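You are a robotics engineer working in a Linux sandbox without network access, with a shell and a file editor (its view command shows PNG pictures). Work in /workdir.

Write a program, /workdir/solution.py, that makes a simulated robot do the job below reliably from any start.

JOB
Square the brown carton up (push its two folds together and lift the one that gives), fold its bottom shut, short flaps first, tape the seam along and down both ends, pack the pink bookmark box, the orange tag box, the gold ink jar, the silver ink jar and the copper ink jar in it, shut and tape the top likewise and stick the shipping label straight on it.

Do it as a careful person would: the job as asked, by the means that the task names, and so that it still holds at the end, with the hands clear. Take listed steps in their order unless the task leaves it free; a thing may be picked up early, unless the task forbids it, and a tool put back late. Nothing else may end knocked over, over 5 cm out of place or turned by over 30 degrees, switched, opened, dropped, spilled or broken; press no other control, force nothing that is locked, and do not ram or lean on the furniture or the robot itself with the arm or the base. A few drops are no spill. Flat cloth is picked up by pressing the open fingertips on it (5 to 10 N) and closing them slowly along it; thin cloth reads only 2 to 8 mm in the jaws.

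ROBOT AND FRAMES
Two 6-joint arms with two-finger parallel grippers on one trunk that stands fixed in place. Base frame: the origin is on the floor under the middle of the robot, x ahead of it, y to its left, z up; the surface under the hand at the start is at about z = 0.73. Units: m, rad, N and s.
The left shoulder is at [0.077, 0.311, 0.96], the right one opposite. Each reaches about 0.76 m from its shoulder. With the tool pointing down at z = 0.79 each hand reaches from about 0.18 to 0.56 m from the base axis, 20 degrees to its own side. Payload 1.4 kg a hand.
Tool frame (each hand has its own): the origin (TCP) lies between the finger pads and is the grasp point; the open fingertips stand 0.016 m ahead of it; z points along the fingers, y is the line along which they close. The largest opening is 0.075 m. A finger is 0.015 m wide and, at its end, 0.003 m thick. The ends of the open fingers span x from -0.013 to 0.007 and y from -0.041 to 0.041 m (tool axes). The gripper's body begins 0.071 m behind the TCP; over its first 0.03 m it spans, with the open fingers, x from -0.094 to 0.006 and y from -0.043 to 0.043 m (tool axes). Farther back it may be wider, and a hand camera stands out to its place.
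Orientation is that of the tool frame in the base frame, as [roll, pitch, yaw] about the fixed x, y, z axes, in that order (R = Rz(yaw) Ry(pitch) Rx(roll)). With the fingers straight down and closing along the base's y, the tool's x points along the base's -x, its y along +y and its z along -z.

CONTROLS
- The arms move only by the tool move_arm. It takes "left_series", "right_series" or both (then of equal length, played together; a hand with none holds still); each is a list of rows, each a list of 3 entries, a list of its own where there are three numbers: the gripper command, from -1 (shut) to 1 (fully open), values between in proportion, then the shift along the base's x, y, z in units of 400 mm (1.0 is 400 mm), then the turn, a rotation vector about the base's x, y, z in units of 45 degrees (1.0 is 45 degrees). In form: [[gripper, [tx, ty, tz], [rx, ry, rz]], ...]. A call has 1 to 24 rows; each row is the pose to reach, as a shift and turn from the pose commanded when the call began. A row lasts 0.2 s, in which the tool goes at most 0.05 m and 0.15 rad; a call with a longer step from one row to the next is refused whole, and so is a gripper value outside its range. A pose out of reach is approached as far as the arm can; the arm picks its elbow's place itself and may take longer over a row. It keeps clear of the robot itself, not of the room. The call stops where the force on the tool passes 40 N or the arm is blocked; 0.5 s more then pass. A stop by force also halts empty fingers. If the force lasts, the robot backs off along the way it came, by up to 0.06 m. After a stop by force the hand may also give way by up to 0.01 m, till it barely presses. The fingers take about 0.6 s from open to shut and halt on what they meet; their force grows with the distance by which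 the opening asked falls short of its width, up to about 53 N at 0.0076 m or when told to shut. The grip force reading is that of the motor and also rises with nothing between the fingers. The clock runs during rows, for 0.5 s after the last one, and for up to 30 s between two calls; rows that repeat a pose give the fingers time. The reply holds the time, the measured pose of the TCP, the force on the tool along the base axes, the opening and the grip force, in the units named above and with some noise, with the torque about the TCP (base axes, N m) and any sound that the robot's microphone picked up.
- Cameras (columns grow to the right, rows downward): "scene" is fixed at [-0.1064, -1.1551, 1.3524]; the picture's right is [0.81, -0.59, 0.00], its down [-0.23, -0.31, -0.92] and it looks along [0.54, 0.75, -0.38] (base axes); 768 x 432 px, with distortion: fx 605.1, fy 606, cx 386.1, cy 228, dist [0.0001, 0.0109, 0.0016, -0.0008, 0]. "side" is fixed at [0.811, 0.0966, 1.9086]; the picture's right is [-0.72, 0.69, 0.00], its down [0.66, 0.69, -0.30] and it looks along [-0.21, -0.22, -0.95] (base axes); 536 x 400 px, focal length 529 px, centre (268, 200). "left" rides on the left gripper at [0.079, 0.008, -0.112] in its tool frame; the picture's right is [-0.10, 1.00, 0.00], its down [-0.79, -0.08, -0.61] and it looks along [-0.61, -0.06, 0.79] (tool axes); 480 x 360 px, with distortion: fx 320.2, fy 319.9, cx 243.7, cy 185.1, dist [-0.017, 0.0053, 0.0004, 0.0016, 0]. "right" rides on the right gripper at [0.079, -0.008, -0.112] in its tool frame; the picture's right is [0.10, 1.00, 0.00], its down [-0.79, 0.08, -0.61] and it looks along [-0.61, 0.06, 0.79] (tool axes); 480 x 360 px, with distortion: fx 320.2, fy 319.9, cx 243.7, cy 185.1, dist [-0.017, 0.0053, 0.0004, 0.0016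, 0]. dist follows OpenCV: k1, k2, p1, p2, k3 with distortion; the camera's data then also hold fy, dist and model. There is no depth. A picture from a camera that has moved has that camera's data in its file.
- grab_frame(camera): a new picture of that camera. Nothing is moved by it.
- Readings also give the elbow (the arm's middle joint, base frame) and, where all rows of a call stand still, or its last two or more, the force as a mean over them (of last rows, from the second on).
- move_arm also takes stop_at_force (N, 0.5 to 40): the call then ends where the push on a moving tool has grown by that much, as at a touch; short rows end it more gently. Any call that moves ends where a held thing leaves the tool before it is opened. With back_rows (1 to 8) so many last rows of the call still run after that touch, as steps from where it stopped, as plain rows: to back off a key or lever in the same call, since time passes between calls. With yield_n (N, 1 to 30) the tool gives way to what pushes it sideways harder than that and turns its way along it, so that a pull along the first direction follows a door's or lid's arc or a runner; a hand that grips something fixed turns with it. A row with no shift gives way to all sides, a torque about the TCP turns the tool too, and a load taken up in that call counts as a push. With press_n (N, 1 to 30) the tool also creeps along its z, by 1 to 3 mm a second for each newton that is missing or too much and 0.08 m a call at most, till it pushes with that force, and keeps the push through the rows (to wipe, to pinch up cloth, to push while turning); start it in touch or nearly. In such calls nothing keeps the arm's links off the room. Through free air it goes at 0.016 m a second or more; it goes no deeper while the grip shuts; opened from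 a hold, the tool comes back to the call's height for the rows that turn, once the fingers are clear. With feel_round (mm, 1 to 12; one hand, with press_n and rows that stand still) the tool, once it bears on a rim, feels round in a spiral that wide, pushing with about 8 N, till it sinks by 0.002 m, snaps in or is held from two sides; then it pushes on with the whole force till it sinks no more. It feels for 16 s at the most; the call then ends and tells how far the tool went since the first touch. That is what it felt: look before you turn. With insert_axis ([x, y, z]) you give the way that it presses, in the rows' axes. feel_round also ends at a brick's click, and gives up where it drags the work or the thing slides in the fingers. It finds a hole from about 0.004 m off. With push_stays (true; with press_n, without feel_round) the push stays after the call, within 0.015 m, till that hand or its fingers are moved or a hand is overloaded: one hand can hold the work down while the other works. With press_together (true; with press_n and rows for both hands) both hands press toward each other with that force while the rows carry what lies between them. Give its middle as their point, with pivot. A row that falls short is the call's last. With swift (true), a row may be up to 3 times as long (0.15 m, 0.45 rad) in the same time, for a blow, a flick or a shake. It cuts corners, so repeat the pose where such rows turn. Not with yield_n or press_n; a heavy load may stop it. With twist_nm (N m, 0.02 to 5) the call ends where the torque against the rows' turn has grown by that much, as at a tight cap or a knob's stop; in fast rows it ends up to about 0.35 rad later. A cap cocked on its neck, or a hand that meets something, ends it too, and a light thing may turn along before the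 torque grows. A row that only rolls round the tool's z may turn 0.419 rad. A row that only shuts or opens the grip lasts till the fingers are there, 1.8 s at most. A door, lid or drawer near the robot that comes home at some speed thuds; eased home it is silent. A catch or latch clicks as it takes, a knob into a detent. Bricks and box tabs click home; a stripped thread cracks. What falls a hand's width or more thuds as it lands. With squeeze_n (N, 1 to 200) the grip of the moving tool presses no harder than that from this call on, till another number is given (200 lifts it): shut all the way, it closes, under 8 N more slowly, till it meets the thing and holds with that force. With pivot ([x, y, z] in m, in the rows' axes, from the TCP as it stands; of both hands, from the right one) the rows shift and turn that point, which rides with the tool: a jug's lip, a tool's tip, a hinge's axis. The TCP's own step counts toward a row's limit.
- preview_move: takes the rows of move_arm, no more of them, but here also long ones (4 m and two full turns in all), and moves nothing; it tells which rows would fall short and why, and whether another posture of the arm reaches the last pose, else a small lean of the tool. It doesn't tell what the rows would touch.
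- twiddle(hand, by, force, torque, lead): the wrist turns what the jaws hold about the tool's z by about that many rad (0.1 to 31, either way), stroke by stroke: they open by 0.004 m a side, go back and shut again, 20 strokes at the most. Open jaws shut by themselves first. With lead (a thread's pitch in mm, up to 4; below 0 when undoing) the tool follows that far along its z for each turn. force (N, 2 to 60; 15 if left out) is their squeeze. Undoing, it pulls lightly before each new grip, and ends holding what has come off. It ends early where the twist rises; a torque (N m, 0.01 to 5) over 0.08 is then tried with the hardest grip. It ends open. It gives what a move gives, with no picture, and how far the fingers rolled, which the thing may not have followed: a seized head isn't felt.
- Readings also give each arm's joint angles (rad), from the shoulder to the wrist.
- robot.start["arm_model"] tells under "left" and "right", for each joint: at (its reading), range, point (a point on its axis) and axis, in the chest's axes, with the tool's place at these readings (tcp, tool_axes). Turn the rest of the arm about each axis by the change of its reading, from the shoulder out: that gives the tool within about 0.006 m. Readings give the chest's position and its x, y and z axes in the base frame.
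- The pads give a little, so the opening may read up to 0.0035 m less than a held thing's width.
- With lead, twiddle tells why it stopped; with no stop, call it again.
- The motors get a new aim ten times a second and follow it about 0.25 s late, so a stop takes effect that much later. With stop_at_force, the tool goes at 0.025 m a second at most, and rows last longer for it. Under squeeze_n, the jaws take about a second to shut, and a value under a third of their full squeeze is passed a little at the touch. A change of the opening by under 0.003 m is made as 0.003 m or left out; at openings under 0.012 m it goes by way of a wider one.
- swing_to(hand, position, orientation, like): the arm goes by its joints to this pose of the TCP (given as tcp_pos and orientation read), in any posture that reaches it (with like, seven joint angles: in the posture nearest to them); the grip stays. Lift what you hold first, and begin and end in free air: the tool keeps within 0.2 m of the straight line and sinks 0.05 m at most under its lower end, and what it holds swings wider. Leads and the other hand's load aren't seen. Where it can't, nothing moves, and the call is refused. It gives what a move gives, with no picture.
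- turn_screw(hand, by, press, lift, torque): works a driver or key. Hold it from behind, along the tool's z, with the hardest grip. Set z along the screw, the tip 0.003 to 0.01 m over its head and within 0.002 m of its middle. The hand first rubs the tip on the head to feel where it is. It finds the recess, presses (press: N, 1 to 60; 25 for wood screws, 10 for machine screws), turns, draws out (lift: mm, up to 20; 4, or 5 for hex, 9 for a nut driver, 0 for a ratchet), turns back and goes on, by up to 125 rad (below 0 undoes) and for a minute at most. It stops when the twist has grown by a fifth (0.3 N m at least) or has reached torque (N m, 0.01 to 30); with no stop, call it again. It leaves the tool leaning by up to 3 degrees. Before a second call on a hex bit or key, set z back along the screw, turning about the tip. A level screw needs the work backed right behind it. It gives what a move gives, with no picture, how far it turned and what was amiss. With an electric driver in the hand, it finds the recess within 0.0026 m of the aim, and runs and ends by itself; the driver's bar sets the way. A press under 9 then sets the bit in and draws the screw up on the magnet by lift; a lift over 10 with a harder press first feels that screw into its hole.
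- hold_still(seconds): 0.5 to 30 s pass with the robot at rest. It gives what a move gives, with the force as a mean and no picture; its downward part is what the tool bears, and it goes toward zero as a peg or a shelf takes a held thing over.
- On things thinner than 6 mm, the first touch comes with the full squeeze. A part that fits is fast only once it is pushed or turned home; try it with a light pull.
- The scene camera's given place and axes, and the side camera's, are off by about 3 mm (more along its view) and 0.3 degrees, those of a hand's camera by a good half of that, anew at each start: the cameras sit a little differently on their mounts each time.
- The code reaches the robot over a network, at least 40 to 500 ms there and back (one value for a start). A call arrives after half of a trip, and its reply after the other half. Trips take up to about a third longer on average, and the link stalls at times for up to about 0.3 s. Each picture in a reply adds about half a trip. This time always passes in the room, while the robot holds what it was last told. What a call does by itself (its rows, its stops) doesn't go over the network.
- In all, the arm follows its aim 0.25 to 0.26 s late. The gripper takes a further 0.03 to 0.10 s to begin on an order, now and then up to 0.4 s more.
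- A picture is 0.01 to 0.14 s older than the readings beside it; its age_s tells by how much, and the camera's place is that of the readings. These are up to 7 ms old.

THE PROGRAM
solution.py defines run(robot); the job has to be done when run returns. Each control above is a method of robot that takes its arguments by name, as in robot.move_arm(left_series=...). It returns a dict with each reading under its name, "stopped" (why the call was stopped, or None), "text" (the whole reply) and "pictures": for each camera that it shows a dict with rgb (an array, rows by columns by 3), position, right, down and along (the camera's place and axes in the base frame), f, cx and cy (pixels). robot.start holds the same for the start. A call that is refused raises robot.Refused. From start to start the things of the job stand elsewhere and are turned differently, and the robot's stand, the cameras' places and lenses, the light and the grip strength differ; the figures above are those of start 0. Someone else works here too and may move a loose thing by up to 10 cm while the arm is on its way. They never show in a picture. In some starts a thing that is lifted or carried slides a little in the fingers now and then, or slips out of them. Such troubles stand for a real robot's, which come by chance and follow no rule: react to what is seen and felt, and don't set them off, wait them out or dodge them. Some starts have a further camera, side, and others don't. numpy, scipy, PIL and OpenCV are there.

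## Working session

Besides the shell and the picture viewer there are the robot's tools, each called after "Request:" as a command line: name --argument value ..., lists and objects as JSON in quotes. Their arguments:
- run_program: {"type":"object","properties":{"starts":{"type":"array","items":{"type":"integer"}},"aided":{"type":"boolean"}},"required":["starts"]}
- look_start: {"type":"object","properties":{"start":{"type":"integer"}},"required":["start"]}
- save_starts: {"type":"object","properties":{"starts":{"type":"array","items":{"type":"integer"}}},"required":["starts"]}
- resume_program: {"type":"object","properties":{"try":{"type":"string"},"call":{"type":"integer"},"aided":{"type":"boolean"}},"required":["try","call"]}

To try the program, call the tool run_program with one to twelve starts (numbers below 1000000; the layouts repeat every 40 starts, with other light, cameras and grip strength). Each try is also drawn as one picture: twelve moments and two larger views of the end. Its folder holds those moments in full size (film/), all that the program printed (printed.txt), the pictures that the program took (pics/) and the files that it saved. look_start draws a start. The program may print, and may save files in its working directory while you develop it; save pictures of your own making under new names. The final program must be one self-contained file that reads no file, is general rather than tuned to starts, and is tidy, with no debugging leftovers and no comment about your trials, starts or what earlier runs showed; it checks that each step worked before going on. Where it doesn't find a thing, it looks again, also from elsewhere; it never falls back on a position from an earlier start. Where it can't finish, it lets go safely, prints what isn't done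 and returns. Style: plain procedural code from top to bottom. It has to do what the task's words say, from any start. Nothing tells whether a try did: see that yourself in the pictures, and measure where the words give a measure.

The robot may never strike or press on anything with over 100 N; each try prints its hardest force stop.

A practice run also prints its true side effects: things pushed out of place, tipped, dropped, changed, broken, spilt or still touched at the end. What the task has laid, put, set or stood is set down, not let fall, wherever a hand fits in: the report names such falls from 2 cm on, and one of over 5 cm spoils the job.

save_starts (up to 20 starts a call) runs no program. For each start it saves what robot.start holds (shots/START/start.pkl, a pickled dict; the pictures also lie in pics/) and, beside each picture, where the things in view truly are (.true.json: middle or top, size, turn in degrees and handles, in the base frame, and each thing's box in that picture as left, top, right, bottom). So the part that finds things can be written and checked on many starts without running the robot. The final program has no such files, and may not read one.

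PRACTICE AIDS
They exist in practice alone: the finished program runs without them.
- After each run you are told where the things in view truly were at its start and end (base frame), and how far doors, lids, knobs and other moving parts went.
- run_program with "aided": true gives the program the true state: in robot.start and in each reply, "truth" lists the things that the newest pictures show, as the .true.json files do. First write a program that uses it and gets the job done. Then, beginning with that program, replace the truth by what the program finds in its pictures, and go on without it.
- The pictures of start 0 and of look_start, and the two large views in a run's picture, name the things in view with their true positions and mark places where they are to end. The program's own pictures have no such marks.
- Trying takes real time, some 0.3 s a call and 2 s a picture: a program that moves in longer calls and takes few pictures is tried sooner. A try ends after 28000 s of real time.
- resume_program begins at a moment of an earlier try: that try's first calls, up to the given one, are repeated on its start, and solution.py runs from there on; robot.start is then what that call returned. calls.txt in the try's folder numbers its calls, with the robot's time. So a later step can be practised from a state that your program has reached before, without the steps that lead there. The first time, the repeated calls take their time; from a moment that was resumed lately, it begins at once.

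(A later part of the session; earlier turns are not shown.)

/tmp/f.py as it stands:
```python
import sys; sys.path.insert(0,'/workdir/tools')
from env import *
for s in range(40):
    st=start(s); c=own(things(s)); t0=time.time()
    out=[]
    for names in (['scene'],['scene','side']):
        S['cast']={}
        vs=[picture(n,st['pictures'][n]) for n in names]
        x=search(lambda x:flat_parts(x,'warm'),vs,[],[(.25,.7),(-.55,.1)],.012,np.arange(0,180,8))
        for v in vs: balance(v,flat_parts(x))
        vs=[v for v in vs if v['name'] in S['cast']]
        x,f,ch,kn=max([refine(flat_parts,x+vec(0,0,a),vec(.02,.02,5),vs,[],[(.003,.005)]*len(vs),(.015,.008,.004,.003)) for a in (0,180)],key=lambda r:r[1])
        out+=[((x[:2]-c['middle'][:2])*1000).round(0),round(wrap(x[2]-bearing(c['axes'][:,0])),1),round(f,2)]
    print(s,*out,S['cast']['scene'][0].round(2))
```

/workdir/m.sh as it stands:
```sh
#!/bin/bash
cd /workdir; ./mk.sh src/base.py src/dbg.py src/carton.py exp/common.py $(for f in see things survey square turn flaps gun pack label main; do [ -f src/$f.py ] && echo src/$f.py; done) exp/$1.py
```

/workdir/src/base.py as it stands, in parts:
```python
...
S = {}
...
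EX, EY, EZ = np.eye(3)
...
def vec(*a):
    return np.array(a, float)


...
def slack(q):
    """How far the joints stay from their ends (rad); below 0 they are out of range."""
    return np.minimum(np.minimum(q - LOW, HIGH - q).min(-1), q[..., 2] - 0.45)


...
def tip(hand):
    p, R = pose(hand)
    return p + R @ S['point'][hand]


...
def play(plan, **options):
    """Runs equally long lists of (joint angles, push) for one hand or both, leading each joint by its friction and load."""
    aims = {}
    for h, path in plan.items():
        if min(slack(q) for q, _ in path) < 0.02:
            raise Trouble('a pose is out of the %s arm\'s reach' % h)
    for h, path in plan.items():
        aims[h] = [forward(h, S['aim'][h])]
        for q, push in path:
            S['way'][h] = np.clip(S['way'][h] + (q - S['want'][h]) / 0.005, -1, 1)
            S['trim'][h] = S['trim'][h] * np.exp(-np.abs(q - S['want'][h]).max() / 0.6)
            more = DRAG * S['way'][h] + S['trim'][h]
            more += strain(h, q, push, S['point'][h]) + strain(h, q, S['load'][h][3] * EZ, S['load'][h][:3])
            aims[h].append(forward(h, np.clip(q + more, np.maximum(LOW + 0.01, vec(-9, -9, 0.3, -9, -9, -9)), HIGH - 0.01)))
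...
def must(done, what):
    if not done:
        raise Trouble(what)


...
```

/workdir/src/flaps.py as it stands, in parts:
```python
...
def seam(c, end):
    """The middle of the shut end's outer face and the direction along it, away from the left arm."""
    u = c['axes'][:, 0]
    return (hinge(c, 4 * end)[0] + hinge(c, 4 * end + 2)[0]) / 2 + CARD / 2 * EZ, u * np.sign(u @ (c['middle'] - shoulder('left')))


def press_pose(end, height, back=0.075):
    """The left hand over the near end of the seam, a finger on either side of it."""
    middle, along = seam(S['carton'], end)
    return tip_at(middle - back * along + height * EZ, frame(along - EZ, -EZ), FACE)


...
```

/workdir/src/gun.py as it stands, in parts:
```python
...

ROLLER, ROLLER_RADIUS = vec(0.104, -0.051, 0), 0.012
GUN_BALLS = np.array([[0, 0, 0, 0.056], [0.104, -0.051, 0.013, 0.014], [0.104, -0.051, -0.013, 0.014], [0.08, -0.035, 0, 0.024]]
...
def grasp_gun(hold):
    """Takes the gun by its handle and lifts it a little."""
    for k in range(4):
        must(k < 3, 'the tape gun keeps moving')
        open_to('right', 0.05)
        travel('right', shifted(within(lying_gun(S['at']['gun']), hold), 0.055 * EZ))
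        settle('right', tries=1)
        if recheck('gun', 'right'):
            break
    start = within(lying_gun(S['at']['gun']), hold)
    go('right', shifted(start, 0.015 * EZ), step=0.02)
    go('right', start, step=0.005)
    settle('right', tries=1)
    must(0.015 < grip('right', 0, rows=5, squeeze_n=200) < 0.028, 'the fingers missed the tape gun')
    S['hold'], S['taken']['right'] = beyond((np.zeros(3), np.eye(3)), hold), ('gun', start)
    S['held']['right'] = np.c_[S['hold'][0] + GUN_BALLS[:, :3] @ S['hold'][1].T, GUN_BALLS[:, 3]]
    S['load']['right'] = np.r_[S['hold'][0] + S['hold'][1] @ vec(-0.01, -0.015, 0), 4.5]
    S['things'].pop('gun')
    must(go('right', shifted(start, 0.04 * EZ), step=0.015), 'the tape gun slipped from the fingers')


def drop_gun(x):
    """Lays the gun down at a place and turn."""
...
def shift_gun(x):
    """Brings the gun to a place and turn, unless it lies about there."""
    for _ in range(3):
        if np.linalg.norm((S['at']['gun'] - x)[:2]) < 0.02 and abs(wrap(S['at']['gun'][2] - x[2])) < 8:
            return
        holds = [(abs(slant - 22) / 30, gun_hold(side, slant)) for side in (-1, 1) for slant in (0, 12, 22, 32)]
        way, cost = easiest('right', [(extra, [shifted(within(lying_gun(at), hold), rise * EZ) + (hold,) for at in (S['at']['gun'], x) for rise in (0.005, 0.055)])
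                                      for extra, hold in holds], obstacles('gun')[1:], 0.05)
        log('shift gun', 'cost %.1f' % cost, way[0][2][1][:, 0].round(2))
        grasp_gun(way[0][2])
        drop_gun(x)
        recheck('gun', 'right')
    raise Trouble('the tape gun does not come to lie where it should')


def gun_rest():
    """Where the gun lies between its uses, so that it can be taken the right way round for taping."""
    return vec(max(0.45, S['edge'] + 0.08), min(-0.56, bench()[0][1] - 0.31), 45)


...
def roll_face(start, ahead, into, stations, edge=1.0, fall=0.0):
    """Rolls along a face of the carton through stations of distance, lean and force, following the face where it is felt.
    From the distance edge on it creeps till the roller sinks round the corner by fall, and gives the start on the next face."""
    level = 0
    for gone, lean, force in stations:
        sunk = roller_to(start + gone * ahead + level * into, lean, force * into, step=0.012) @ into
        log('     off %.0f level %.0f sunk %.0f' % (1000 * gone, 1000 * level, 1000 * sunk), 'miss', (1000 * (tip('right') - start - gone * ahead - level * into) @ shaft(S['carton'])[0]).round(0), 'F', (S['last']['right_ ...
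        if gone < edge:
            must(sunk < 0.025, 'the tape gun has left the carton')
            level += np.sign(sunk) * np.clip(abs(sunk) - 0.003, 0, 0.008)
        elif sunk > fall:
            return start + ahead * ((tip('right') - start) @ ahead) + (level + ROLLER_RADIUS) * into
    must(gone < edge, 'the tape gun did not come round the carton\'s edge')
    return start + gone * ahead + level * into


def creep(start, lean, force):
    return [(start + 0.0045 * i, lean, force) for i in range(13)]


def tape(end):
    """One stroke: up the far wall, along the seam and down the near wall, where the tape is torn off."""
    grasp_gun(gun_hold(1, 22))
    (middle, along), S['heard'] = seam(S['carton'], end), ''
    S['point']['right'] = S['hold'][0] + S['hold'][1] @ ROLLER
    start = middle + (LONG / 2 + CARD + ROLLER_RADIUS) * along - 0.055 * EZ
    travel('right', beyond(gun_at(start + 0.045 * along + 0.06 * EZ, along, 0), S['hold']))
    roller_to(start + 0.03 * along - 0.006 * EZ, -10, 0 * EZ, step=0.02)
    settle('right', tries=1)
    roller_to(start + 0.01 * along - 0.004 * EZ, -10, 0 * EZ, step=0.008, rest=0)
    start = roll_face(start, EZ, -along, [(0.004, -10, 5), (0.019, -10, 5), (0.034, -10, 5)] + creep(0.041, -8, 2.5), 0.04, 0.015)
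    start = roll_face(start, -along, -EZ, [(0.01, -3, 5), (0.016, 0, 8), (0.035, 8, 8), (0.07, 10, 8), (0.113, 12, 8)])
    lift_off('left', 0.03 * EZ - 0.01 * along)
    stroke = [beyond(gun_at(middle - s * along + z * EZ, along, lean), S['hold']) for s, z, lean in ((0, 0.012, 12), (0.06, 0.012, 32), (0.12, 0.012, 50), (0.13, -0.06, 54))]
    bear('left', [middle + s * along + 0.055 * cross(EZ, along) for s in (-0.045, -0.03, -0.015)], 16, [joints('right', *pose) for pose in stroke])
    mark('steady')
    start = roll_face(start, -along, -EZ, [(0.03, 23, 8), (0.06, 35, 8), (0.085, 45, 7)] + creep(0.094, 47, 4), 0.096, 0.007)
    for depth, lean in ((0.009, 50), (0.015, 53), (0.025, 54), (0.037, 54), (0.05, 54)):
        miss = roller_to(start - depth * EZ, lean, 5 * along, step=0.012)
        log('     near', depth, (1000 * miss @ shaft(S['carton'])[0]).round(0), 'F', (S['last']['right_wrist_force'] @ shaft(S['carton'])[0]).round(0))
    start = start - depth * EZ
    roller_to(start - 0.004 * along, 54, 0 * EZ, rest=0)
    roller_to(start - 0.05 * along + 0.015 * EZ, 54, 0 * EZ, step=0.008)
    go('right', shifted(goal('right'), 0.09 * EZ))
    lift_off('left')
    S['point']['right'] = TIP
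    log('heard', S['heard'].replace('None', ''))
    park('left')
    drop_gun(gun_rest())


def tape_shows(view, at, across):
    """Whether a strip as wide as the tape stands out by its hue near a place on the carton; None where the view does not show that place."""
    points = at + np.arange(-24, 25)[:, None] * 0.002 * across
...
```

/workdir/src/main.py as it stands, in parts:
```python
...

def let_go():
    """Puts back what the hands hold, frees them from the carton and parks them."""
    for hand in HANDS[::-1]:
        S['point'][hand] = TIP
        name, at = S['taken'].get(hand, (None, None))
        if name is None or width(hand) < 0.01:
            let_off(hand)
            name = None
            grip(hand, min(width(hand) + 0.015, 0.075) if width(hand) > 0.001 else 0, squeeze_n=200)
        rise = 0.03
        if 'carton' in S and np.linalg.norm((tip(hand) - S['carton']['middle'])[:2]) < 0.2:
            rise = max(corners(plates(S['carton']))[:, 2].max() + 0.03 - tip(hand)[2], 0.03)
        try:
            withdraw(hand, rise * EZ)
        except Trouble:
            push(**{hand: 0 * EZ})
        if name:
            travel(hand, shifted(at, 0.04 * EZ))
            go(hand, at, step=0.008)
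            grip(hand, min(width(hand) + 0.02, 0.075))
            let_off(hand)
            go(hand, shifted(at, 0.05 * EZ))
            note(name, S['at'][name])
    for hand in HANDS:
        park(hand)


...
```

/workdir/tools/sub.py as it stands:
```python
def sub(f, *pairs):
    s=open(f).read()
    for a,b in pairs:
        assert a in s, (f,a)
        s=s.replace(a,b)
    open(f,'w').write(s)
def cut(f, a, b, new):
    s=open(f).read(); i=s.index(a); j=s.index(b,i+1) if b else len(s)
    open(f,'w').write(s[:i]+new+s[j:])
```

```bash
cd /workdir; grep -H "^heard" runs/0[6-9]*/log.txt | cut -c1-330 | sed -E 's/a rip[^,.]*/R/g' | tail -14; cat src/things.py
```

```text
runs/076_start77/log.txt:heard ripripripripripripripripripripsnap
runs/077_start77/log.txt:heard rip, snap, ripsnap
runs/078_start77/log.txt:heard ripsnap, ripripripripripripripripripripsnaprip
runs/079_start77/log.txt:heard rip, snap, ripripripripripripripripripripripripripripsnap, ripsnap
runs/082_start128/log.txt:heard ripripripripripripripripripripripripripsnap


# ---------------------------------------------------------------- how the things look

TITLES = {'flat': 'flat carton', 'tray': 'tray', 'gun': 'tape gun', 'label': 'shipping label', 'pink': 'pink bookmark box', 'orange': 'orange tag box',
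          'gold': 'gold ink jar', 'silver': 'silver ink jar', 'copper': 'copper ink jar'}
# For each thing the step and the turns with which it is sought, and the share of its outline that must be found.
SEARCH = {'flat': (0.012, np.arange(0, 180, 8), 0.55), 'tray': (0.012, np.arange(0, 180, 8), 0.3), 'gun': (0.01, np.arange(0, 360, 8), 0.4),
          'label': (0.01, np.arange(-60, 61, 10), 0.45), 'pink': (0.008, np.arange(0, 180, 8), 0.45), 'orange': (0.008, np.arange(0, 180, 10), 0.45),
          'gold': (0.005, [0], 0.35), 'silver': (0.005, [0], 0.3), 'copper': (0.005, [0], 0.35)}


def part(at, middle, half, colour, form=CUBE):
    return box(at[0] + at[1] @ middle, at[1], half), colour, form


def placed(x, z):
    return vec(x[0], x[1], z), rot(EZ, x[2])


def flat_carton(x):
    u = heading(x[2])
    return carton(vec(x[0], x[1], TABLE + 0.0061), np.stack([u, EZ, cross(u, EZ)], 1), 2, np.zeros(8))


def carton_parts(c):
    return [(plate, 'tan', CUBE) for plate in plates(c)]


def flat_parts(x, colour='card'):
    """The upper face of the flat carton."""
    every, thin = plates(flat_carton(x)), 0.0015
    return [(box(every[k][0] + thin * EZ - trim * every[k][1][:, 1], every[k][1], every[k][2] - vec(0, trim, thin)), colour, CUBE)
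            for k, trim in ((1, 0), (2, 0), (5, 0.0004), (6, 0.0009), (9, 0.0004), (10, 0.0009))]


def thing_parts(name, x, rise=0.0):
    """The parts by which a loose thing is known, at a place and turn x."""
    at = placed(x, TABLE + rise)
    if name == 'flat':
        return flat_parts(x)
    if name == 'gun':
        return [part(at, vec(-0.0023, 0.006, 0.03), (0.0536, 0.0536, 0.024), 'tape', DRUM), part(at, vec(-0.0023, 0.006, 0.054), (0.0355, 0.0355, 0.001), 'red', DRUM),
                part(at, vec(-0.1257, -0.0225, 0.0295), (0.0635, 0.01, 0.015), 'red')]
    if name == 'label':
        return [part(at, vec(0, 0, 0.0745), (0.051, 0.0387, 0.0002), 'white'), part(at, vec(0.036, 0, 0.037), (0.0535, 0.0586, 0.0366), 'silver')]
    if name == 'tray':
        return [part(at, vec(0, 0, 0.005), (0.125, 0.1, 0.005), 'green')]
    if name in JARS:
        return [part(at, vec(0, 0, 0.036), (0.0187, 0.0187, 0.008), name, DRUM)]
    return [part(at, vec(0, 0, 0.003 + SIZES[name][2] / 2), SIZES[name] / 2, name)]


def known(*but):
    """The boxes of the things that may hide others."""
    return [b for name, boxes in S['things'].items() if name not in but + ('tray', 'beyond') for b in boxes]


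def slops(views):
    return [(0.0015, 0.005) if view['name'] in HANDS else (0.002, 0.003) for view in views]


def doubt(information, yaw, lever):
    """How far a fitted thing may be off, from what is known of its place and, at this index, its turn."""
    spread = np.sqrt(np.diag(np.linalg.inv(information)))
    return max(spread[0], spread[1], lever * np.radians(spread[yaw]))


def fit_thing(name, x, views, rise=0.0):
    """Fits a thing near x in the two views that show that place best. Gives its place and turn, and how sure that is: from 1 on it can be grasped by it."""
    points = corners([p[0] for p in thing_parts(name, x, rise)])

    def worth(view):
        sight = points.mean(0) - view['pose'][0]
        return in_sight(view, (points + points.mean(0)) / 2, []).mean() * view['K'][0, 0] * sight[2] ** 2 / np.linalg.norm(sight) ** 3

    views = sorted(views, key=worth)[::-1][:2]
    views = [view for view in views if worth(view) >= 0.5 * worth(views[0])]
    step, _, need = SEARCH[name]
    x, found, _, information = refine(lambda x: thing_parts(name, x, rise), x, vec(0.02, 0.02, 0.01 if name in JARS else 10), views, known(name), slops(views),
                                      (1.2 * step, 0.006, 0.004, 0.003), 0.004 if name in JARS else 0.007)
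    off = doubt(information, 2, 0.18 if name == 'gun' else 0.1)
    log('  fit', name, x, 'found %.2f doubt %.1f' % (found, 1000 * off), [(v['name'], int(worth(v))) for v in views], error(name, x))
    return x, found / need if off < 0.004 and views[0]['name'] in HANDS and worth(views[0]) > 250 else min(found / need, 0.99) * min(1, 0.004 / off)


def locate(name, views, middle, extent):
    step, yaws, _ = SEARCH[name]
    peaks = search(lambda x: thing_parts(name, x)[:1 if name == 'label' else None], views, [] if name == 'tray' else known(name), middle, extent, step, yaws, 3)
    fits = [fit_thing(name, x, views) for x in peaks]
    return max(zip(fits, (1.25, 1.05, 1)), key=lambda f: f[0][1] * f[1])[0]


def note(name, x, rise=0.0):
    """Keeps a thing's place and turn, and the room that it takes."""
    S['at'][name] = x
    if name == 'gun':
        p, G = lying_gun(x)
        S['things'][name] = [box(p, G, [0.05, 0.05, 0.027]), box(p + G @ vec(0.085, -0.04, 0), G, [0.032, 0.024, 0.027]),
                             box(p + G @ vec(-0.125, -0.025, 0), G, [0.065, 0.011, 0.015])]
    elif name == 'label':
        S['things'][name] = [part(placed(x, TABLE), middle, half, None)[0] for middle, half in
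                             ((vec(0.033, 0, 0.0375), (0.059, 0.06, 0.0375)), (vec(-0.04, 0, 0.0745), (0.015, 0.042, 0.004)))]
    elif name == 'tray':
        S['things'][name] = [thing_parts(name, x)[0][0]]
    else:
        foot = TABLE + rise + (0.004 if gaps(vec(x[0], x[1], TABLE), S['things']['tray']) <= 0 else 0)
        S['things'][name] = [box(*placed(x, foot + SIZES[name][2] / 2), SIZES[name] / 2)]


def look_down(target, lean=0.0, hand=None):
    """A view from above a place, by the camera of the nearer hand."""
    hand = hand or ('left' if target[1] > -0.08 else 'right')
    if np.linalg.norm((tip(OTHER[hand]) - target)[:2]) < 0.25:
        park(OTHER[hand])
    S['grip'][hand] = -1
    aim_camera(hand, vec(target[0], target[1], TABLE + 0.02), lean * EY - EZ, 0.34)
    return picture(hand)


def seek(name, views):
    """Finds a loose thing on the table. Till the views show it well, more are taken: from above its likeliest place, and all over the table."""
    S['things'].pop(name, None)
    spots = sorted([vec(x, y, 0) for x in (0.38, 0.58) for y in (-0.55, -0.2, 0.15)], key=lambda p: np.linalg.norm((p - S['at'].get(name, 0 * p))[:2]))
    for k in range(9):
        x, sureness = locate(name, views, vec(0.5, -0.18), (0.32, 0.62))
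        if sureness >= 1:
            return note(name, x)
        views.append(look_down(spots[k // 2] if k % 2 else corners([p[0] for p in thing_parts(name, x)]).mean(0), 0.25 * (0, 1, -1)[k // 2 % 3]))
    raise Trouble('the %s is not to be found' % TITLES[name])


def recheck(name, hand):
    """Looks at a thing again from the hand that hovers over it. Gives the rigid motion by which it is off, or None if that is more than a little."""
    old, views, at, opening = S['at'][name], [picture(hand)], goal(hand), S['grip'][hand]
    x, sureness = fit_thing(name, old, views)
    if sureness < 1.2:
        x, sureness = max((x, sureness), locate(name, views, old, (0.12, 0.12)), key=lambda f: f[1])
    if sureness >= 1:
        note(name, x)
    else:
        seek(name, views + [picture(camera) for camera in S['fixed']])
        park(OTHER[hand])
    x = S['at'][name]
    turn = rot(EZ, 0 if name in JARS else wrap(x[2] - old[2], 180 if name in SIZES else 360))
    if np.linalg.norm((x - old)[:2]) > 0.015 or turn[0, 0] < 0.99:
        return None
    if sureness < 1:
        S['grip'][hand] = opening
        travel(hand, at)
        settle(hand)
    return vec(x[0], x[1], 0) - turn @ vec(old[0], old[1], 0), turn


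def level(c):
    """The carton resting on the table, with the axis that is most nearly upright quite so."""
    up = c['axes'][:, np.abs(c['axes'][2]).argmax()]
    return on_table(moved(c, from_rotvec(cross(up, EZ) * np.sign(up[2]))))


def altered(c, x):
    """The carton shifted, turned, sheared and with its flaps bent by the numbers x."""
    return dict(moved(c, from_rotvec(np.radians(x[3:6])), by=x[:3]), opened=c['opened'] + x[6], flaps=c['flaps'] + x[7:])


def flap_angle(c, k, views):
    """The angle at which the views show the edges of flap k best."""
    angles, others = np.arange(-20, 125, 4), known('carton')
    scores = -((angles - c['flaps'][k]) / 30) ** 2
    for i, angle in enumerate(angles):
        for view in views:
            line = contour(view, carton_parts(bent(c, [k], angle)), others, 0.007)
            if len(line['points']) > 3:
                miss, sure, pixel = edges(view, line, 0.003)
                scores[i] += (np.minimum(sure, 0.5) * np.exp(-0.5 * (miss / (pixel + 0.001)) ** 2) - 0.2).sum()
    return angles[scores.argmax()]


def fit_carton(c, views, wide=False):
    """The carton as the views show it near where it is thought to be, and the share of its outline that they show there."""
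    c = level(c)
    if wide:
        x = search(lambda x: carton_parts(moved(c, rot(EZ, x[2]))), views, [], c['middle'], (0.13, 0.13), 0.012, np.arange(-42, 43, 7))[0]
        c = moved(c, rot(EZ, x[2]), by=vec(*(x[:2] - c['middle'][:2]), 0))
    spread = np.r_[0.015, 0.015, 0.001, 0.3, 0.3, 5, 0.3 if c['flaps'].max() > 80 else 4, np.where(c['flaps'] > 80, 0.01, 3)]
    slop = [(0.0015, 0.005) if view['name'] in HANDS else (0.0008, 0.0008) for view in views]
    x, found, _, information = refine(lambda x: carton_parts(altered(c, x)), np.zeros(15), spread, views, known('carton'), slop, (0.018, 0.012, 0.007, 0.004, 0.003), blur=1)
    return level(altered(c, x)), found * min(1, 0.005 / doubt(information, 5, 0.09))


def carton_in_sight(hand):
    """The share of the carton's corners that a free hand's camera has before it."""
    place, axes = within(pose(hand), camera_mount(hand))
    x, y, z = ((corners(plates(S['carton'])) - place) @ axes).T
    return 0 if S['push'][hand].any() or len(S['held'][hand]) else np.mean((z > 0.06) & (np.abs(x) < 0.7 * z) & (y > -0.52 * z) & (y < 0.3 * z))


def see_carton(loose=(), free=None):
    """Looks where the carton is, and at what angles its loose flaps stand. Gives how far it is from where it was thought to be.
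    Where the views leave a doubt it looks again with every camera, and then from elsewhere with a free hand."""
    before, hand = S['carton'], max(HANDS, key=carton_in_sight)
    names = ['scene'] + [hand] * int(carton_in_sight(hand) > 0.25)
    views = [picture(name) for name in names]
    if before['opened'] < 5 and see_flat(views):
        S['maybe'] = []
        return np.linalg.norm(folds(S['carton']) - folds(before), axis=1).max()
    for effort in range(4 if free else 2):
        c, found = fit_carton(before, views)
        if found < 0.72:
            c, found = max([(c, found + 0.03)] + [fit_carton(guess, views, True) for guess in [before] + S['maybe']], key=lambda fit: fit[1])
        for k in loose:
            c = bent(c, [k], flap_angle(c, k, views))
        if len(loose):
            c, found = fit_carton(c, views)
        c = judge(c, found, effort, views)
        if found > 0.6 - 0.04 * effort:
            note_carton(c)
            S['maybe'] = []
            return np.linalg.norm(folds(c) - folds(before), axis=1).max()
        if effort == 0:
            views += [picture(name) for name in S['fixed'] if name not in names]
        elif free:
            aim_camera(free, c['middle'], unit(c['middle'] - shoulder(free)) * (effort - 1) - EZ, 0.42)
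            views.append(picture(free))
    raise Trouble('the carton is not as it should be')


def view_carton(loose=()):
    """Looks at the carton with the scene camera and, from its other side, with that of the left hand."""
    S['grip']['left'] = -1
    aim_camera('left', S['carton']['middle'], heading(-75) - 0.75 * EZ, 0.44)
    see_carton(loose, 'right')
    park('left')
```

```bash
cd /workdir; cat src/pack.py src/label.py
```

```text
# ---------------------------------------------------------------- packing

SIZES = {'pink': vec(0.16, 0.056, 0.024), 'orange': vec(0.11, 0.055, 0.032),
         'gold': vec(0.039, 0.039, 0.04), 'silver': vec(0.039, 0.039, 0.04), 'copper': vec(0.039, 0.039, 0.04)}
JARS = ('gold', 'silver', 'copper')
# Where each thing goes: along the seam, across it and above the floor. The near end stays free for its flap to be creased.
BERTHS = {'pink': vec(0.02, 0.039, 0), 'orange': vec(0.05, -0.026, 0),
          'gold': vec(0.078, 0.033, 0.024), 'silver': vec(0.034, 0.033, 0.024), 'copper': vec(0.066, -0.026, 0.032)}
FLOOR = TABLE + 2 * CARD


def item_holds(name, leans, rolls=(0,), offsets=(0,)):
    """Tool poses on a thing, in its own frame; the hand leans toward its camera, which is on the thing's -x side."""
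    depth = SIZES[name][2] / 2 - (0.016 if name == 'pink' else 0.019)
    holds = [tip_at(vec(offset, 0, depth + 0.02 * abs(np.sin(np.radians(roll)))), rot(EX, roll) @ rot(EY, -lean) @ frame(-EZ, -EX))
             for lean in leans for roll in rolls for offset in offsets]
    return np.array([h[0] for h in holds]), np.array([h[1] for h in holds])


def spins(name):
    """The turns about the upright that leave a thing as it is."""
    return np.array([rot(EZ, a) for a in range(0, 360, 15 if name in JARS else 180)])


def lift_costs(hand, name, place, axes, holds):
    """For each hold and each spin, the tool's pose on a thing that stands at a place, and what speaks against it."""
    A = axes @ spins(name)
    p, R = place + np.einsum('sij,hj->hsi', A, holds[0]), A[None] @ holds[1][:, None]
    flat, opening = (p.reshape(-1, 3), R.reshape(-1, 3, 3)), min(SIZES[name][1] + 0.022, 0.075)
    cost = sum(pose_costs(hand, flat[0] + rise * EZ, flat[1], obstacles(name)[1:], None, opening) for rise in (0.003, 0.06))
    cost = cost + 300 * np.maximum(TABLE + 0.035 - (flat[0] + flat[1] @ vec(0.079, 0, -0.115))[:, 2], 0)
    return p, R, cost.reshape(p.shape[:2])


def shaft(c):
    """The open carton's walls and flaps as thick blocks, with the axes along and across its seam."""
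    along = seam(c, 1)[1]
    A, high = np.stack([along, cross(EZ, along), EZ], 1), (TALL + FLAP) / 2
    middle = c['middle'] * vec(1, 1, 0) + (TABLE + high) * EZ
    return A, [box(middle + side * (half + 0.1) * A[:, i], A, np.r_[np.roll([0.1, 0.3], i), high]) for i, half in enumerate((LONG / 2, WIDE / 2)) for side in (-1, 1)]


def berth_ways(name, holds):
    """For each hold, the easiest way out of the carton from the thing's berth: its cost and the tool's poses."""
    c = S['carton']
    A, walls = shaft(c)
    size, best = SIZES[name], [(np.inf, None)] * len(holds[0])
    foot = c['middle'] * vec(1, 1, 0) + FLOOR * EZ + A @ BERTHS[name]
    shape, packed = hand_shape('right', size[1] + 0.004)[16:], [S['things'][n][0] for n in SIZES if n != name and n in S['things']]
    rises = np.linspace(0, FLOOR + TALL + FLAP + 0.008 - foot[2], 12)
    for roll, yaw in [(roll * np.sign(BERTHS[name][1]), yaw) for roll in (5, 10, 15, 20, 25) for yaw in ((-8, 0, 8) if name in JARS else (0,))]:
        B = A @ rot(EX, roll) @ rot(EZ, yaw)
        middle = foot + (np.abs(B[2]) @ size / 2) * EZ - np.sin(np.radians(roll)) * size[2] / 2 * A[:, 1]
        for slant, lean in ((0, 0), (0.3, 0), (0, 12)):
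            turn = np.array([rot(cross(foot - shoulder('right'), EZ), np.interp(rise, [0.075, 0.18], [0, lean])) @ B for rise in rises])
            R = turn[:, None] @ holds[1]
            p = middle + holds[0] @ turn.swapaxes(1, 2) + rises[:, None, None] * (EZ * (1 - slant) + slant * R[0, :, :, 2] / R[0, :, 2:, 2])
            q = joints('right', p, R)
            middles, radii, _ = arm_balls('right', q, shape)
            clear = (np.minimum(gaps(middles, walls + obstacles('carton', *SIZES)), gaps(middles, packed + walls[:1]) + 0.012) - radii).min((0, 2))
            cost = (np.maximum(0.016 - clear, 0) / 0.004) ** 2 + (np.maximum(0.2 - slack(q).min(0), 0) / 0.1) ** 2 + (roll / 25) ** 2 + lean / 50
            cost[slack(q).min(0) < 0.04] = np.inf
            best = [min(old, (cost[i], list(zip(p[:, i], R[:, i]))), key=lambda b: b[0]) for i, old in enumerate(best)]
    return best


def packing_holds(name):
    return item_holds(name, range(-6, 49, 3)) if name in JARS else item_holds(name, range(0, 41, 4), offsets=(-0.015, 0, 0.015))


def surface(place, axes, size):
    """The height of what a thing would stand on there, or None if it is not all on the table or all in the tray."""
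    feet = place + np.array([[x, y, 0] for x in (-0.5, 0, 0.5) for y in (-0.5, 0.5)]) * size @ axes.T
    middle, tray, half = S['things']['tray'][0]
    inside = (half[:2] - np.abs((feet - middle) @ tray)[:, :2]).min(1)
    if inside.min() > 0.016:
        return TABLE + 0.004
    if inside.max() < -0.01 and feet[:, 0].min() > S['edge'] + 0.008:
        return TABLE


def relay_plan(hand, name, goodness):
    """Where a hand had best put a thing for the right one to pack it: cost, the tool's poses at both places, and the thing's new place and turn."""
    place, axes, half = S['things'][name][0]
    if name in JARS:
        holds = item_holds(name, range(0, 55, 9))
    else:
        holds = item_holds(name, range(-30, 51, 10), (-14, -7, 0, 7, 14) if name == 'orange' else (-6, 0, 6), (0,) if name == 'orange' else (-0.025, 0, 0.025))
    p, R, take = lift_costs(hand, name, place, axes, holds)
    take += (4 * (holds[1][:, 2, 1] / 0.24) ** 2 + 30 * np.abs((holds[0] + holds[1] @ TIP)[:, 0]))[:, None]
    if take.min() > 40:
        return np.inf, hand, None, None, None
    others, spots = [b for n, boxes in S['things'].items() if n not in (name, 'tray') for b in boxes], []
    for x in np.arange(0.27, 0.56, 0.02):
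        for y in np.arange(-0.12, 0.16, 0.02):
            for yaw in (0,) if name in JARS else range(-30, 91, 15):
                A = rot(EZ, yaw)
                z = surface(vec(x, y, 0), A, 2 * half)
                if z and gaps(vec(x, y, z + half[2]) + np.linspace(-1, 1, 5)[:, None] * (half[0] - half[1]) * A[:, 0], others).min() > half[1] + 0.018:
                    reach = [np.linalg.norm((vec(x, y, 0) - shoulder(h))[:2]) for h in HANDS]
                    spots.append((max((reach[0] - 0.03) * (hand == 'left'), reach[1], 0.4) + 0.0003 * abs(yaw - 20), vec(x, y, z + half[2]), A))
    best, spots = (np.inf, hand, None, None, None), sorted(spots, key=lambda s: s[0])
    for _, spot, A in spots[:60:5 if name in JARS else 2]:
        p2, R2, put = lift_costs(hand, name, spot, A, holds)
        i = (take.min(1) + put.min(1)).argmin()
        cost = take[i].min() + put[i].min() + (lift_costs('right', name, spot, A, packing_holds(name))[2].min(1) + goodness).min()
        if cost < best[0]:
            best = cost, hand, (p[i, take[i].argmin()], R[i, take[i].argmin()]), (p2[i, put[i].argmin()], R2[i, put[i].argmin()]), vec(*spot[:2], bearing(A[:, 0]))
    return best


def pick(hand, name, at):
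    """Takes a thing up with the tool at this pose."""
    open_to(hand, min(SIZES[name][1] + 0.022, 0.075))
    travel(hand, shifted(at, 0.05 * EZ))
    settle(hand, tries=2)
    off = recheck(name, hand)
    must(off, 'the %s was moved' % TITLES[name])
    at, (place, axes, half) = within(off, at), S['things'][name][0]
    go(hand, shifted(at, 0.022 * EZ), step=0.015, rest=0)
    go(hand, at, step=0.006)
    settle(hand, tries=1)
    must(abs(grip(hand, 0, rows=5, squeeze_n=25) - SIZES[name][1] + 0.001) < 0.005, 'the fingers missed the %s' % TITLES[name])
    del S['things'][name]
    line = place + np.linspace(-1, 1, 5)[:, None] * (half[0] - half[1]) * axes[:, 0]
    S['held'][hand] = np.c_[(line - at[0]) @ at[1], np.full(5, half[2])]
    S['load'][hand], S['taken'][hand] = vec(0, 0, 0.016, 0.8), (name, at)
    must(go(hand, shifted(at, 0.06 * EZ), step=0.015), 'the %s slipped from the fingers' % TITLES[name])


def release(hand, name, at, opening):
    S['load'][hand] = np.zeros(4)
    go(hand, shifted(at, -0.002 * EZ), step=0.004)
    must(width(hand) > SIZES[name][1] - 0.01, 'the %s slipped from the fingers' % TITLES[name])
    grip(hand, SIZES[name][1] + opening)
    let_off(hand)


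def pack(name):
    """Puts a thing into the carton with the right hand; where that cannot take it well, it is brought nearer first."""
    if name not in S['things']:
        seek(name, [picture(camera) for camera in S['fixed']])
    view_carton()
    holds = packing_holds(name)
    ways = berth_ways(name, holds)
    goodness = np.array([w[0] for w in ways])
    p, R, cost = lift_costs('right', name, *S['things'][name][0][:2], holds)
    if (cost.min(1) + goodness).min() > goodness.min() + 1.5:
        total, hand, take, put, spot = min((relay_plan(hand, name, goodness) for hand in HANDS), key=lambda relay: relay[0])
        log('relay', hand[0] + name, 'cost %.1f' % (total - goodness.min()), spot)
        if total < (cost.min(1) + goodness).min() + 2:
            park('right')
            pick(hand, name, take)
            travel(hand, shifted(put, 0.05 * EZ))
            go(hand, shifted(put, 0.012 * EZ), step=0.015)
            settle(hand, tries=1)
            release(hand, name, put, 0.02)
            go(hand, shifted(put, 0.05 * EZ), step=0.02)
            note(name, spot)
            park('left')
            p, R, cost = lift_costs('right', name, *S['things'][name][0][:2], holds)
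    i, j = np.unravel_index((cost + goodness[:, None]).argmin(), cost.shape)
    way = ways[i][1]
    log('pack', name, 'cost %.1f %.1f' % (cost[i, j], goodness[i]))
    must(cost[i, j] + goodness[i] < 60, 'the %s is out of reach' % TITLES[name])
    pick('right', name, (p[i, j], R[i, j]))
    travel('right', way[-1])
    settle('right', tries=2)
    go('right', *way[-2:5:-1], step=0.015)
    settle('right', tries=1)
    go('right', *way[5:0:-1], step=0.012)
    release('right', name, way[0], 0.009)
    go('right', *way[1:], step=0.012)
    S['packed'].append(name)
    A = shaft(S['carton'])[0]
    note(name, vec(*(S['carton']['middle'] + A @ BERTHS[name])[:2], bearing(A[:, 0])), FLOOR - TABLE + BERTHS[name][2])
    t = truth().get(NAMES[name])
    log('packed', name, t and ((1000 * (t['centre'] - S['carton']['middle']) @ A).round(0), t['centre'][2], t['tilt'], wrap(t['yaw'] - bearing(A[:, 0]), 180)))


# ---------------------------------------------------------------- the label

LABEL, BITE = vec(0.1, 0.076, 0), 0.015


def label_hold(place, axes, hold, tilt, by=(0, 0, 0)):
    """The tool's pose on the near end of a label that lies at a place."""
    return tip_at(place + axes @ (vec(BITE - LABEL[0] / 2, 0, 0) + by), axes @ rot(EY, tilt) @ hold)


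def label_berth():
    middle, along = seam(S['carton'], 1)
    across = cross(EZ, along)
    return middle + 0.028 * across, np.stack([along, across, EZ], 1)


def take_label():
    """The left hand draws the label off its feeder, with a hold in which it can also lay it on the carton."""
    park('right')
    view_carton()
    seek('label', [look_down(S['at']['label'], hand='left')])
    fed, berth = placed(S['at']['label'], TABLE + 0.075), label_berth()
    holds = [rot(EZ, yaw) @ frame(EX, side * EY) for yaw in range(-40, 41, 10) for side in (-1, 1)]
    ways = [(abs(hold[1, 2]), [label_hold(*fed, hold, 12, (back, 0, 0)) + (hold,) for back in (-0.05, -0.004)]
             + [label_hold(*berth, hold, tilt, (0, 0, up)) + (hold,) for tilt, up in ((12, 0.06), (25, 0.008))]) for hold in holds]
    way, cost = easiest('left', ways, obstacles('label') + S['things']['label'][:1], 0.01)
    hold = S['bite'] = way[0][2]
    log('label', 'cost %.1f' % cost, hold[:, 2], hold[:, 0])
    open_to('left', 0.03)
    travel('left', way[0][:2])
    settle('left')
    go('left', label_hold(*fed, hold, 12), step=0.01)
    settle('left', tries=2)
    grip('left', 0, rows=4, squeeze_n=200)
    go('left', *[label_hold(*fed, hold, 12, by) for by in ((-0.02, 0, 0.004), (-0.06, 0, 0.015))], step=0.006)
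    go('left', label_hold(*fed, hold, 12, (-0.11, 0, 0.05)), step=0.012)
    must(width('left') > 0.00005, 'the fingers missed the label')


def lay_label():
    """The left hand lays the label on the carton, and lets go of it once the right one holds it down."""
    berth, hold = label_berth(), S['bite']
    must(width('left') > 0.00005, 'the label is not in the fingers')
    S['held']['left'] = np.array([[x, 0, z, 0.02] for x in (-0.02, 0.02) for z in (0.04, 0.085)])
    travel('left', label_hold(*berth, hold, 12, (0, 0, 0.08)))
    settle('left')
    mark('over')
    for tilt, by in ((12, (0.004, 0, 0.045)), (12, (0.003, 0, 0.025)), (18, (0.001, 0, 0.012)), (25, (0, 0, 0.004))):
        go('left', label_hold(*berth, hold, tilt, by), step=0.006)
    let_off('left')
    settle('left', tries=1)
    bear('right', [berth[0] + 0.02 * berth[1][:, 0]], 6, [S['want']['left']])
    open_to('left', 0.012)
    go('left', label_hold(*berth, hold, 25, (0, 0, 0.009)), rest=3)
    go('left', label_hold(*berth, hold, 25, (-0.05, 0, 0.01)), step=0.005)
    go('left', label_hold(*berth, hold, 25, (-0.07, 0, 0.04)))
    park('left')
    lift_off('right')


def find_label():
    """The place and axes of the label on the carton."""
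    place, axes = label_berth()
    aim_camera('right', place - 0.02 * axes[:, 1], -EZ, 0.3)
    views = [picture('right')]

    def make(x):
        return [part(placed(x, place[2]), np.zeros(3), LABEL / 2 + 0.0002, 'white')]

    guesses = search(make, views, [], place, (0.06, 0.06), 0.008, bearing(axes[:, 0]) + np.arange(-40, 41, 8), 2) + [vec(*place[:2], bearing(axes[:, 0]))]
    x, found = max([refine(make, x, vec(0.02, 0.02, 10), views, [], slops(views), (0.01, 0.006, 0.004, 0.003))[:2] for x in guesses], key=lambda fit: fit[1])
    log('  label', x, place, bearing(axes[:, 0]), 'found %.2f' % found, error('label', x))
    must(found > 0.35, 'the label is not on the carton')
    return placed(x, place[2])


def rub_label():
    """Strokes the label from its middle outward with the right fingertips."""
    place, axes = find_label()
    ends = [place + axes @ (LABEL * vec(a, b, 0) / 2 * 0.8) for a, b in ((-1, 0), (-1, 1), (1, 1), (1, 0), (1, -1), (-1, -1))]
    cost = np.max([pose_costs('right', *touching(at + rise * EZ, tool_axes(), -EZ), obstacles('carton'), None, 0, plates(S['carton']))
                   for at in ends for rise in (0, 0.02)], 0) + 3 * (1 + tool_axes()[:, 2, 2]) ** 2
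    R = tool_axes()[cost.argmin()]
    log('rub', 'cost %.1f' % cost.min())
    travel('right', touching(place + 0.03 * EZ, R, -EZ))
    for at in ends:
        start = (2 * place + at) / 3 - 0.3 * (at - place) @ axes[:, 0] * axes[:, 0]
        go('right', touching(start + 0.015 * EZ, R, -EZ), touching(start + 0.003 * EZ, R, -EZ), touching(start, R, -EZ) + (-5 * EZ,),
           touching(at, R, -EZ), touching(at + 0.015 * EZ, R, -EZ) + (0 * EZ,), step=0.01, rest=0)
    lift_off('right')
    see_carton(free='right')
    askew = wrap(bearing(find_label()[1][:, 0]) - bearing(S['carton']['axes'][:, 0]), 180)
    if abs(askew) > 10:
        print('Not done: the label is stuck on %.0f degrees askew.' % abs(askew))
```

```bash
cd /workdir; python3 - <<'E'
exec(open('tools/sub.py').read())
sub('src/base.py',
("        if min(slack(q) for q, _ in path) < 0.02:\n", "        if min(slack(q) for q, _ in path) < min(0.02, slack(S['want'][h]) - 0.03):\n"))
sub('src/gun.py',
("ROLLER, ROLLER_RADIUS = vec(0.104, -0.051, 0), 0.012", "ROLLER, ROLLER_RADIUS, GUN_WEIGHT = vec(0.104, -0.051, 0), 0.012, 4.5"),
("vec(-0.01, -0.015, 0), 4.5]", "vec(-0.01, -0.015, 0), GUN_WEIGHT]"),
("    level = 0\n    for gone", "    level, more = 0, 0\n    for gone"),
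("lean, force * into, step=0.012) @ into\n", "lean, (force + more) * into, step=0.012) @ into\n"),
("""            return start + ahead * ((tip('right') - start) @ ahead) + (level + ROLLER_RADIUS) * into
""", """            return start + ahead * ((tip('right') - start) @ ahead) + (level + ROLLER_RADIUS) * into
        else:
            more = np.clip(more + 0.7 * (2 + into @ (S['last']['right_wrist_force'] + GUN_WEIGHT * EZ)), 0, 3)
"""),
("    (middle, along), S['heard'] = seam(S['carton'], end), ''\n", "    middle, along = seam(S['carton'], end)\n"),
("""    start = roll_face(start, EZ, -along, [(0.004, -10, 5), (0.019, -10, 5), (0.034, -10, 5)] + creep(0.041, -8, 2.5), 0.04, 0.015)
""", """    start = roll_face(start, EZ, -along, [(0.004, -10, 5), (0.019, -10, 5)])
    S['heard'] = ''
    start = roll_face(start, EZ, -along, [(0.013, -10, 5), (0.022, -10, 4.5), (0.028, -10, 4.5)] + creep(0.033, -8, 2.5), 0.031, 0.015)
"""),
("""    for depth, lean in ((0.009, 50)""", """    torn = 'snap' in S['heard']
    for depth, lean in ((0.009, 50)"""),
("""    drop_gun(gun_rest())


def tape_shows""", """    drop_gun(gun_rest())
    must(not torn, 'the tape tore')


def tape_shows"""))
sub('src/main.py',
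("""        try:
            let_go()
        except (Trouble, S['robot'].Refused) as trouble:
            print('While letting go: %s.' % trouble)
    return False
""", """        for _ in range(3):
            try:
                let_go()
                break
            except (Trouble, S['robot'].Refused) as trouble:
                print('While letting go: %s.' % trouble)
        if S['taken']:
            break
    return False
"""))
E
./m.sh full
```

```text
(no output)
```

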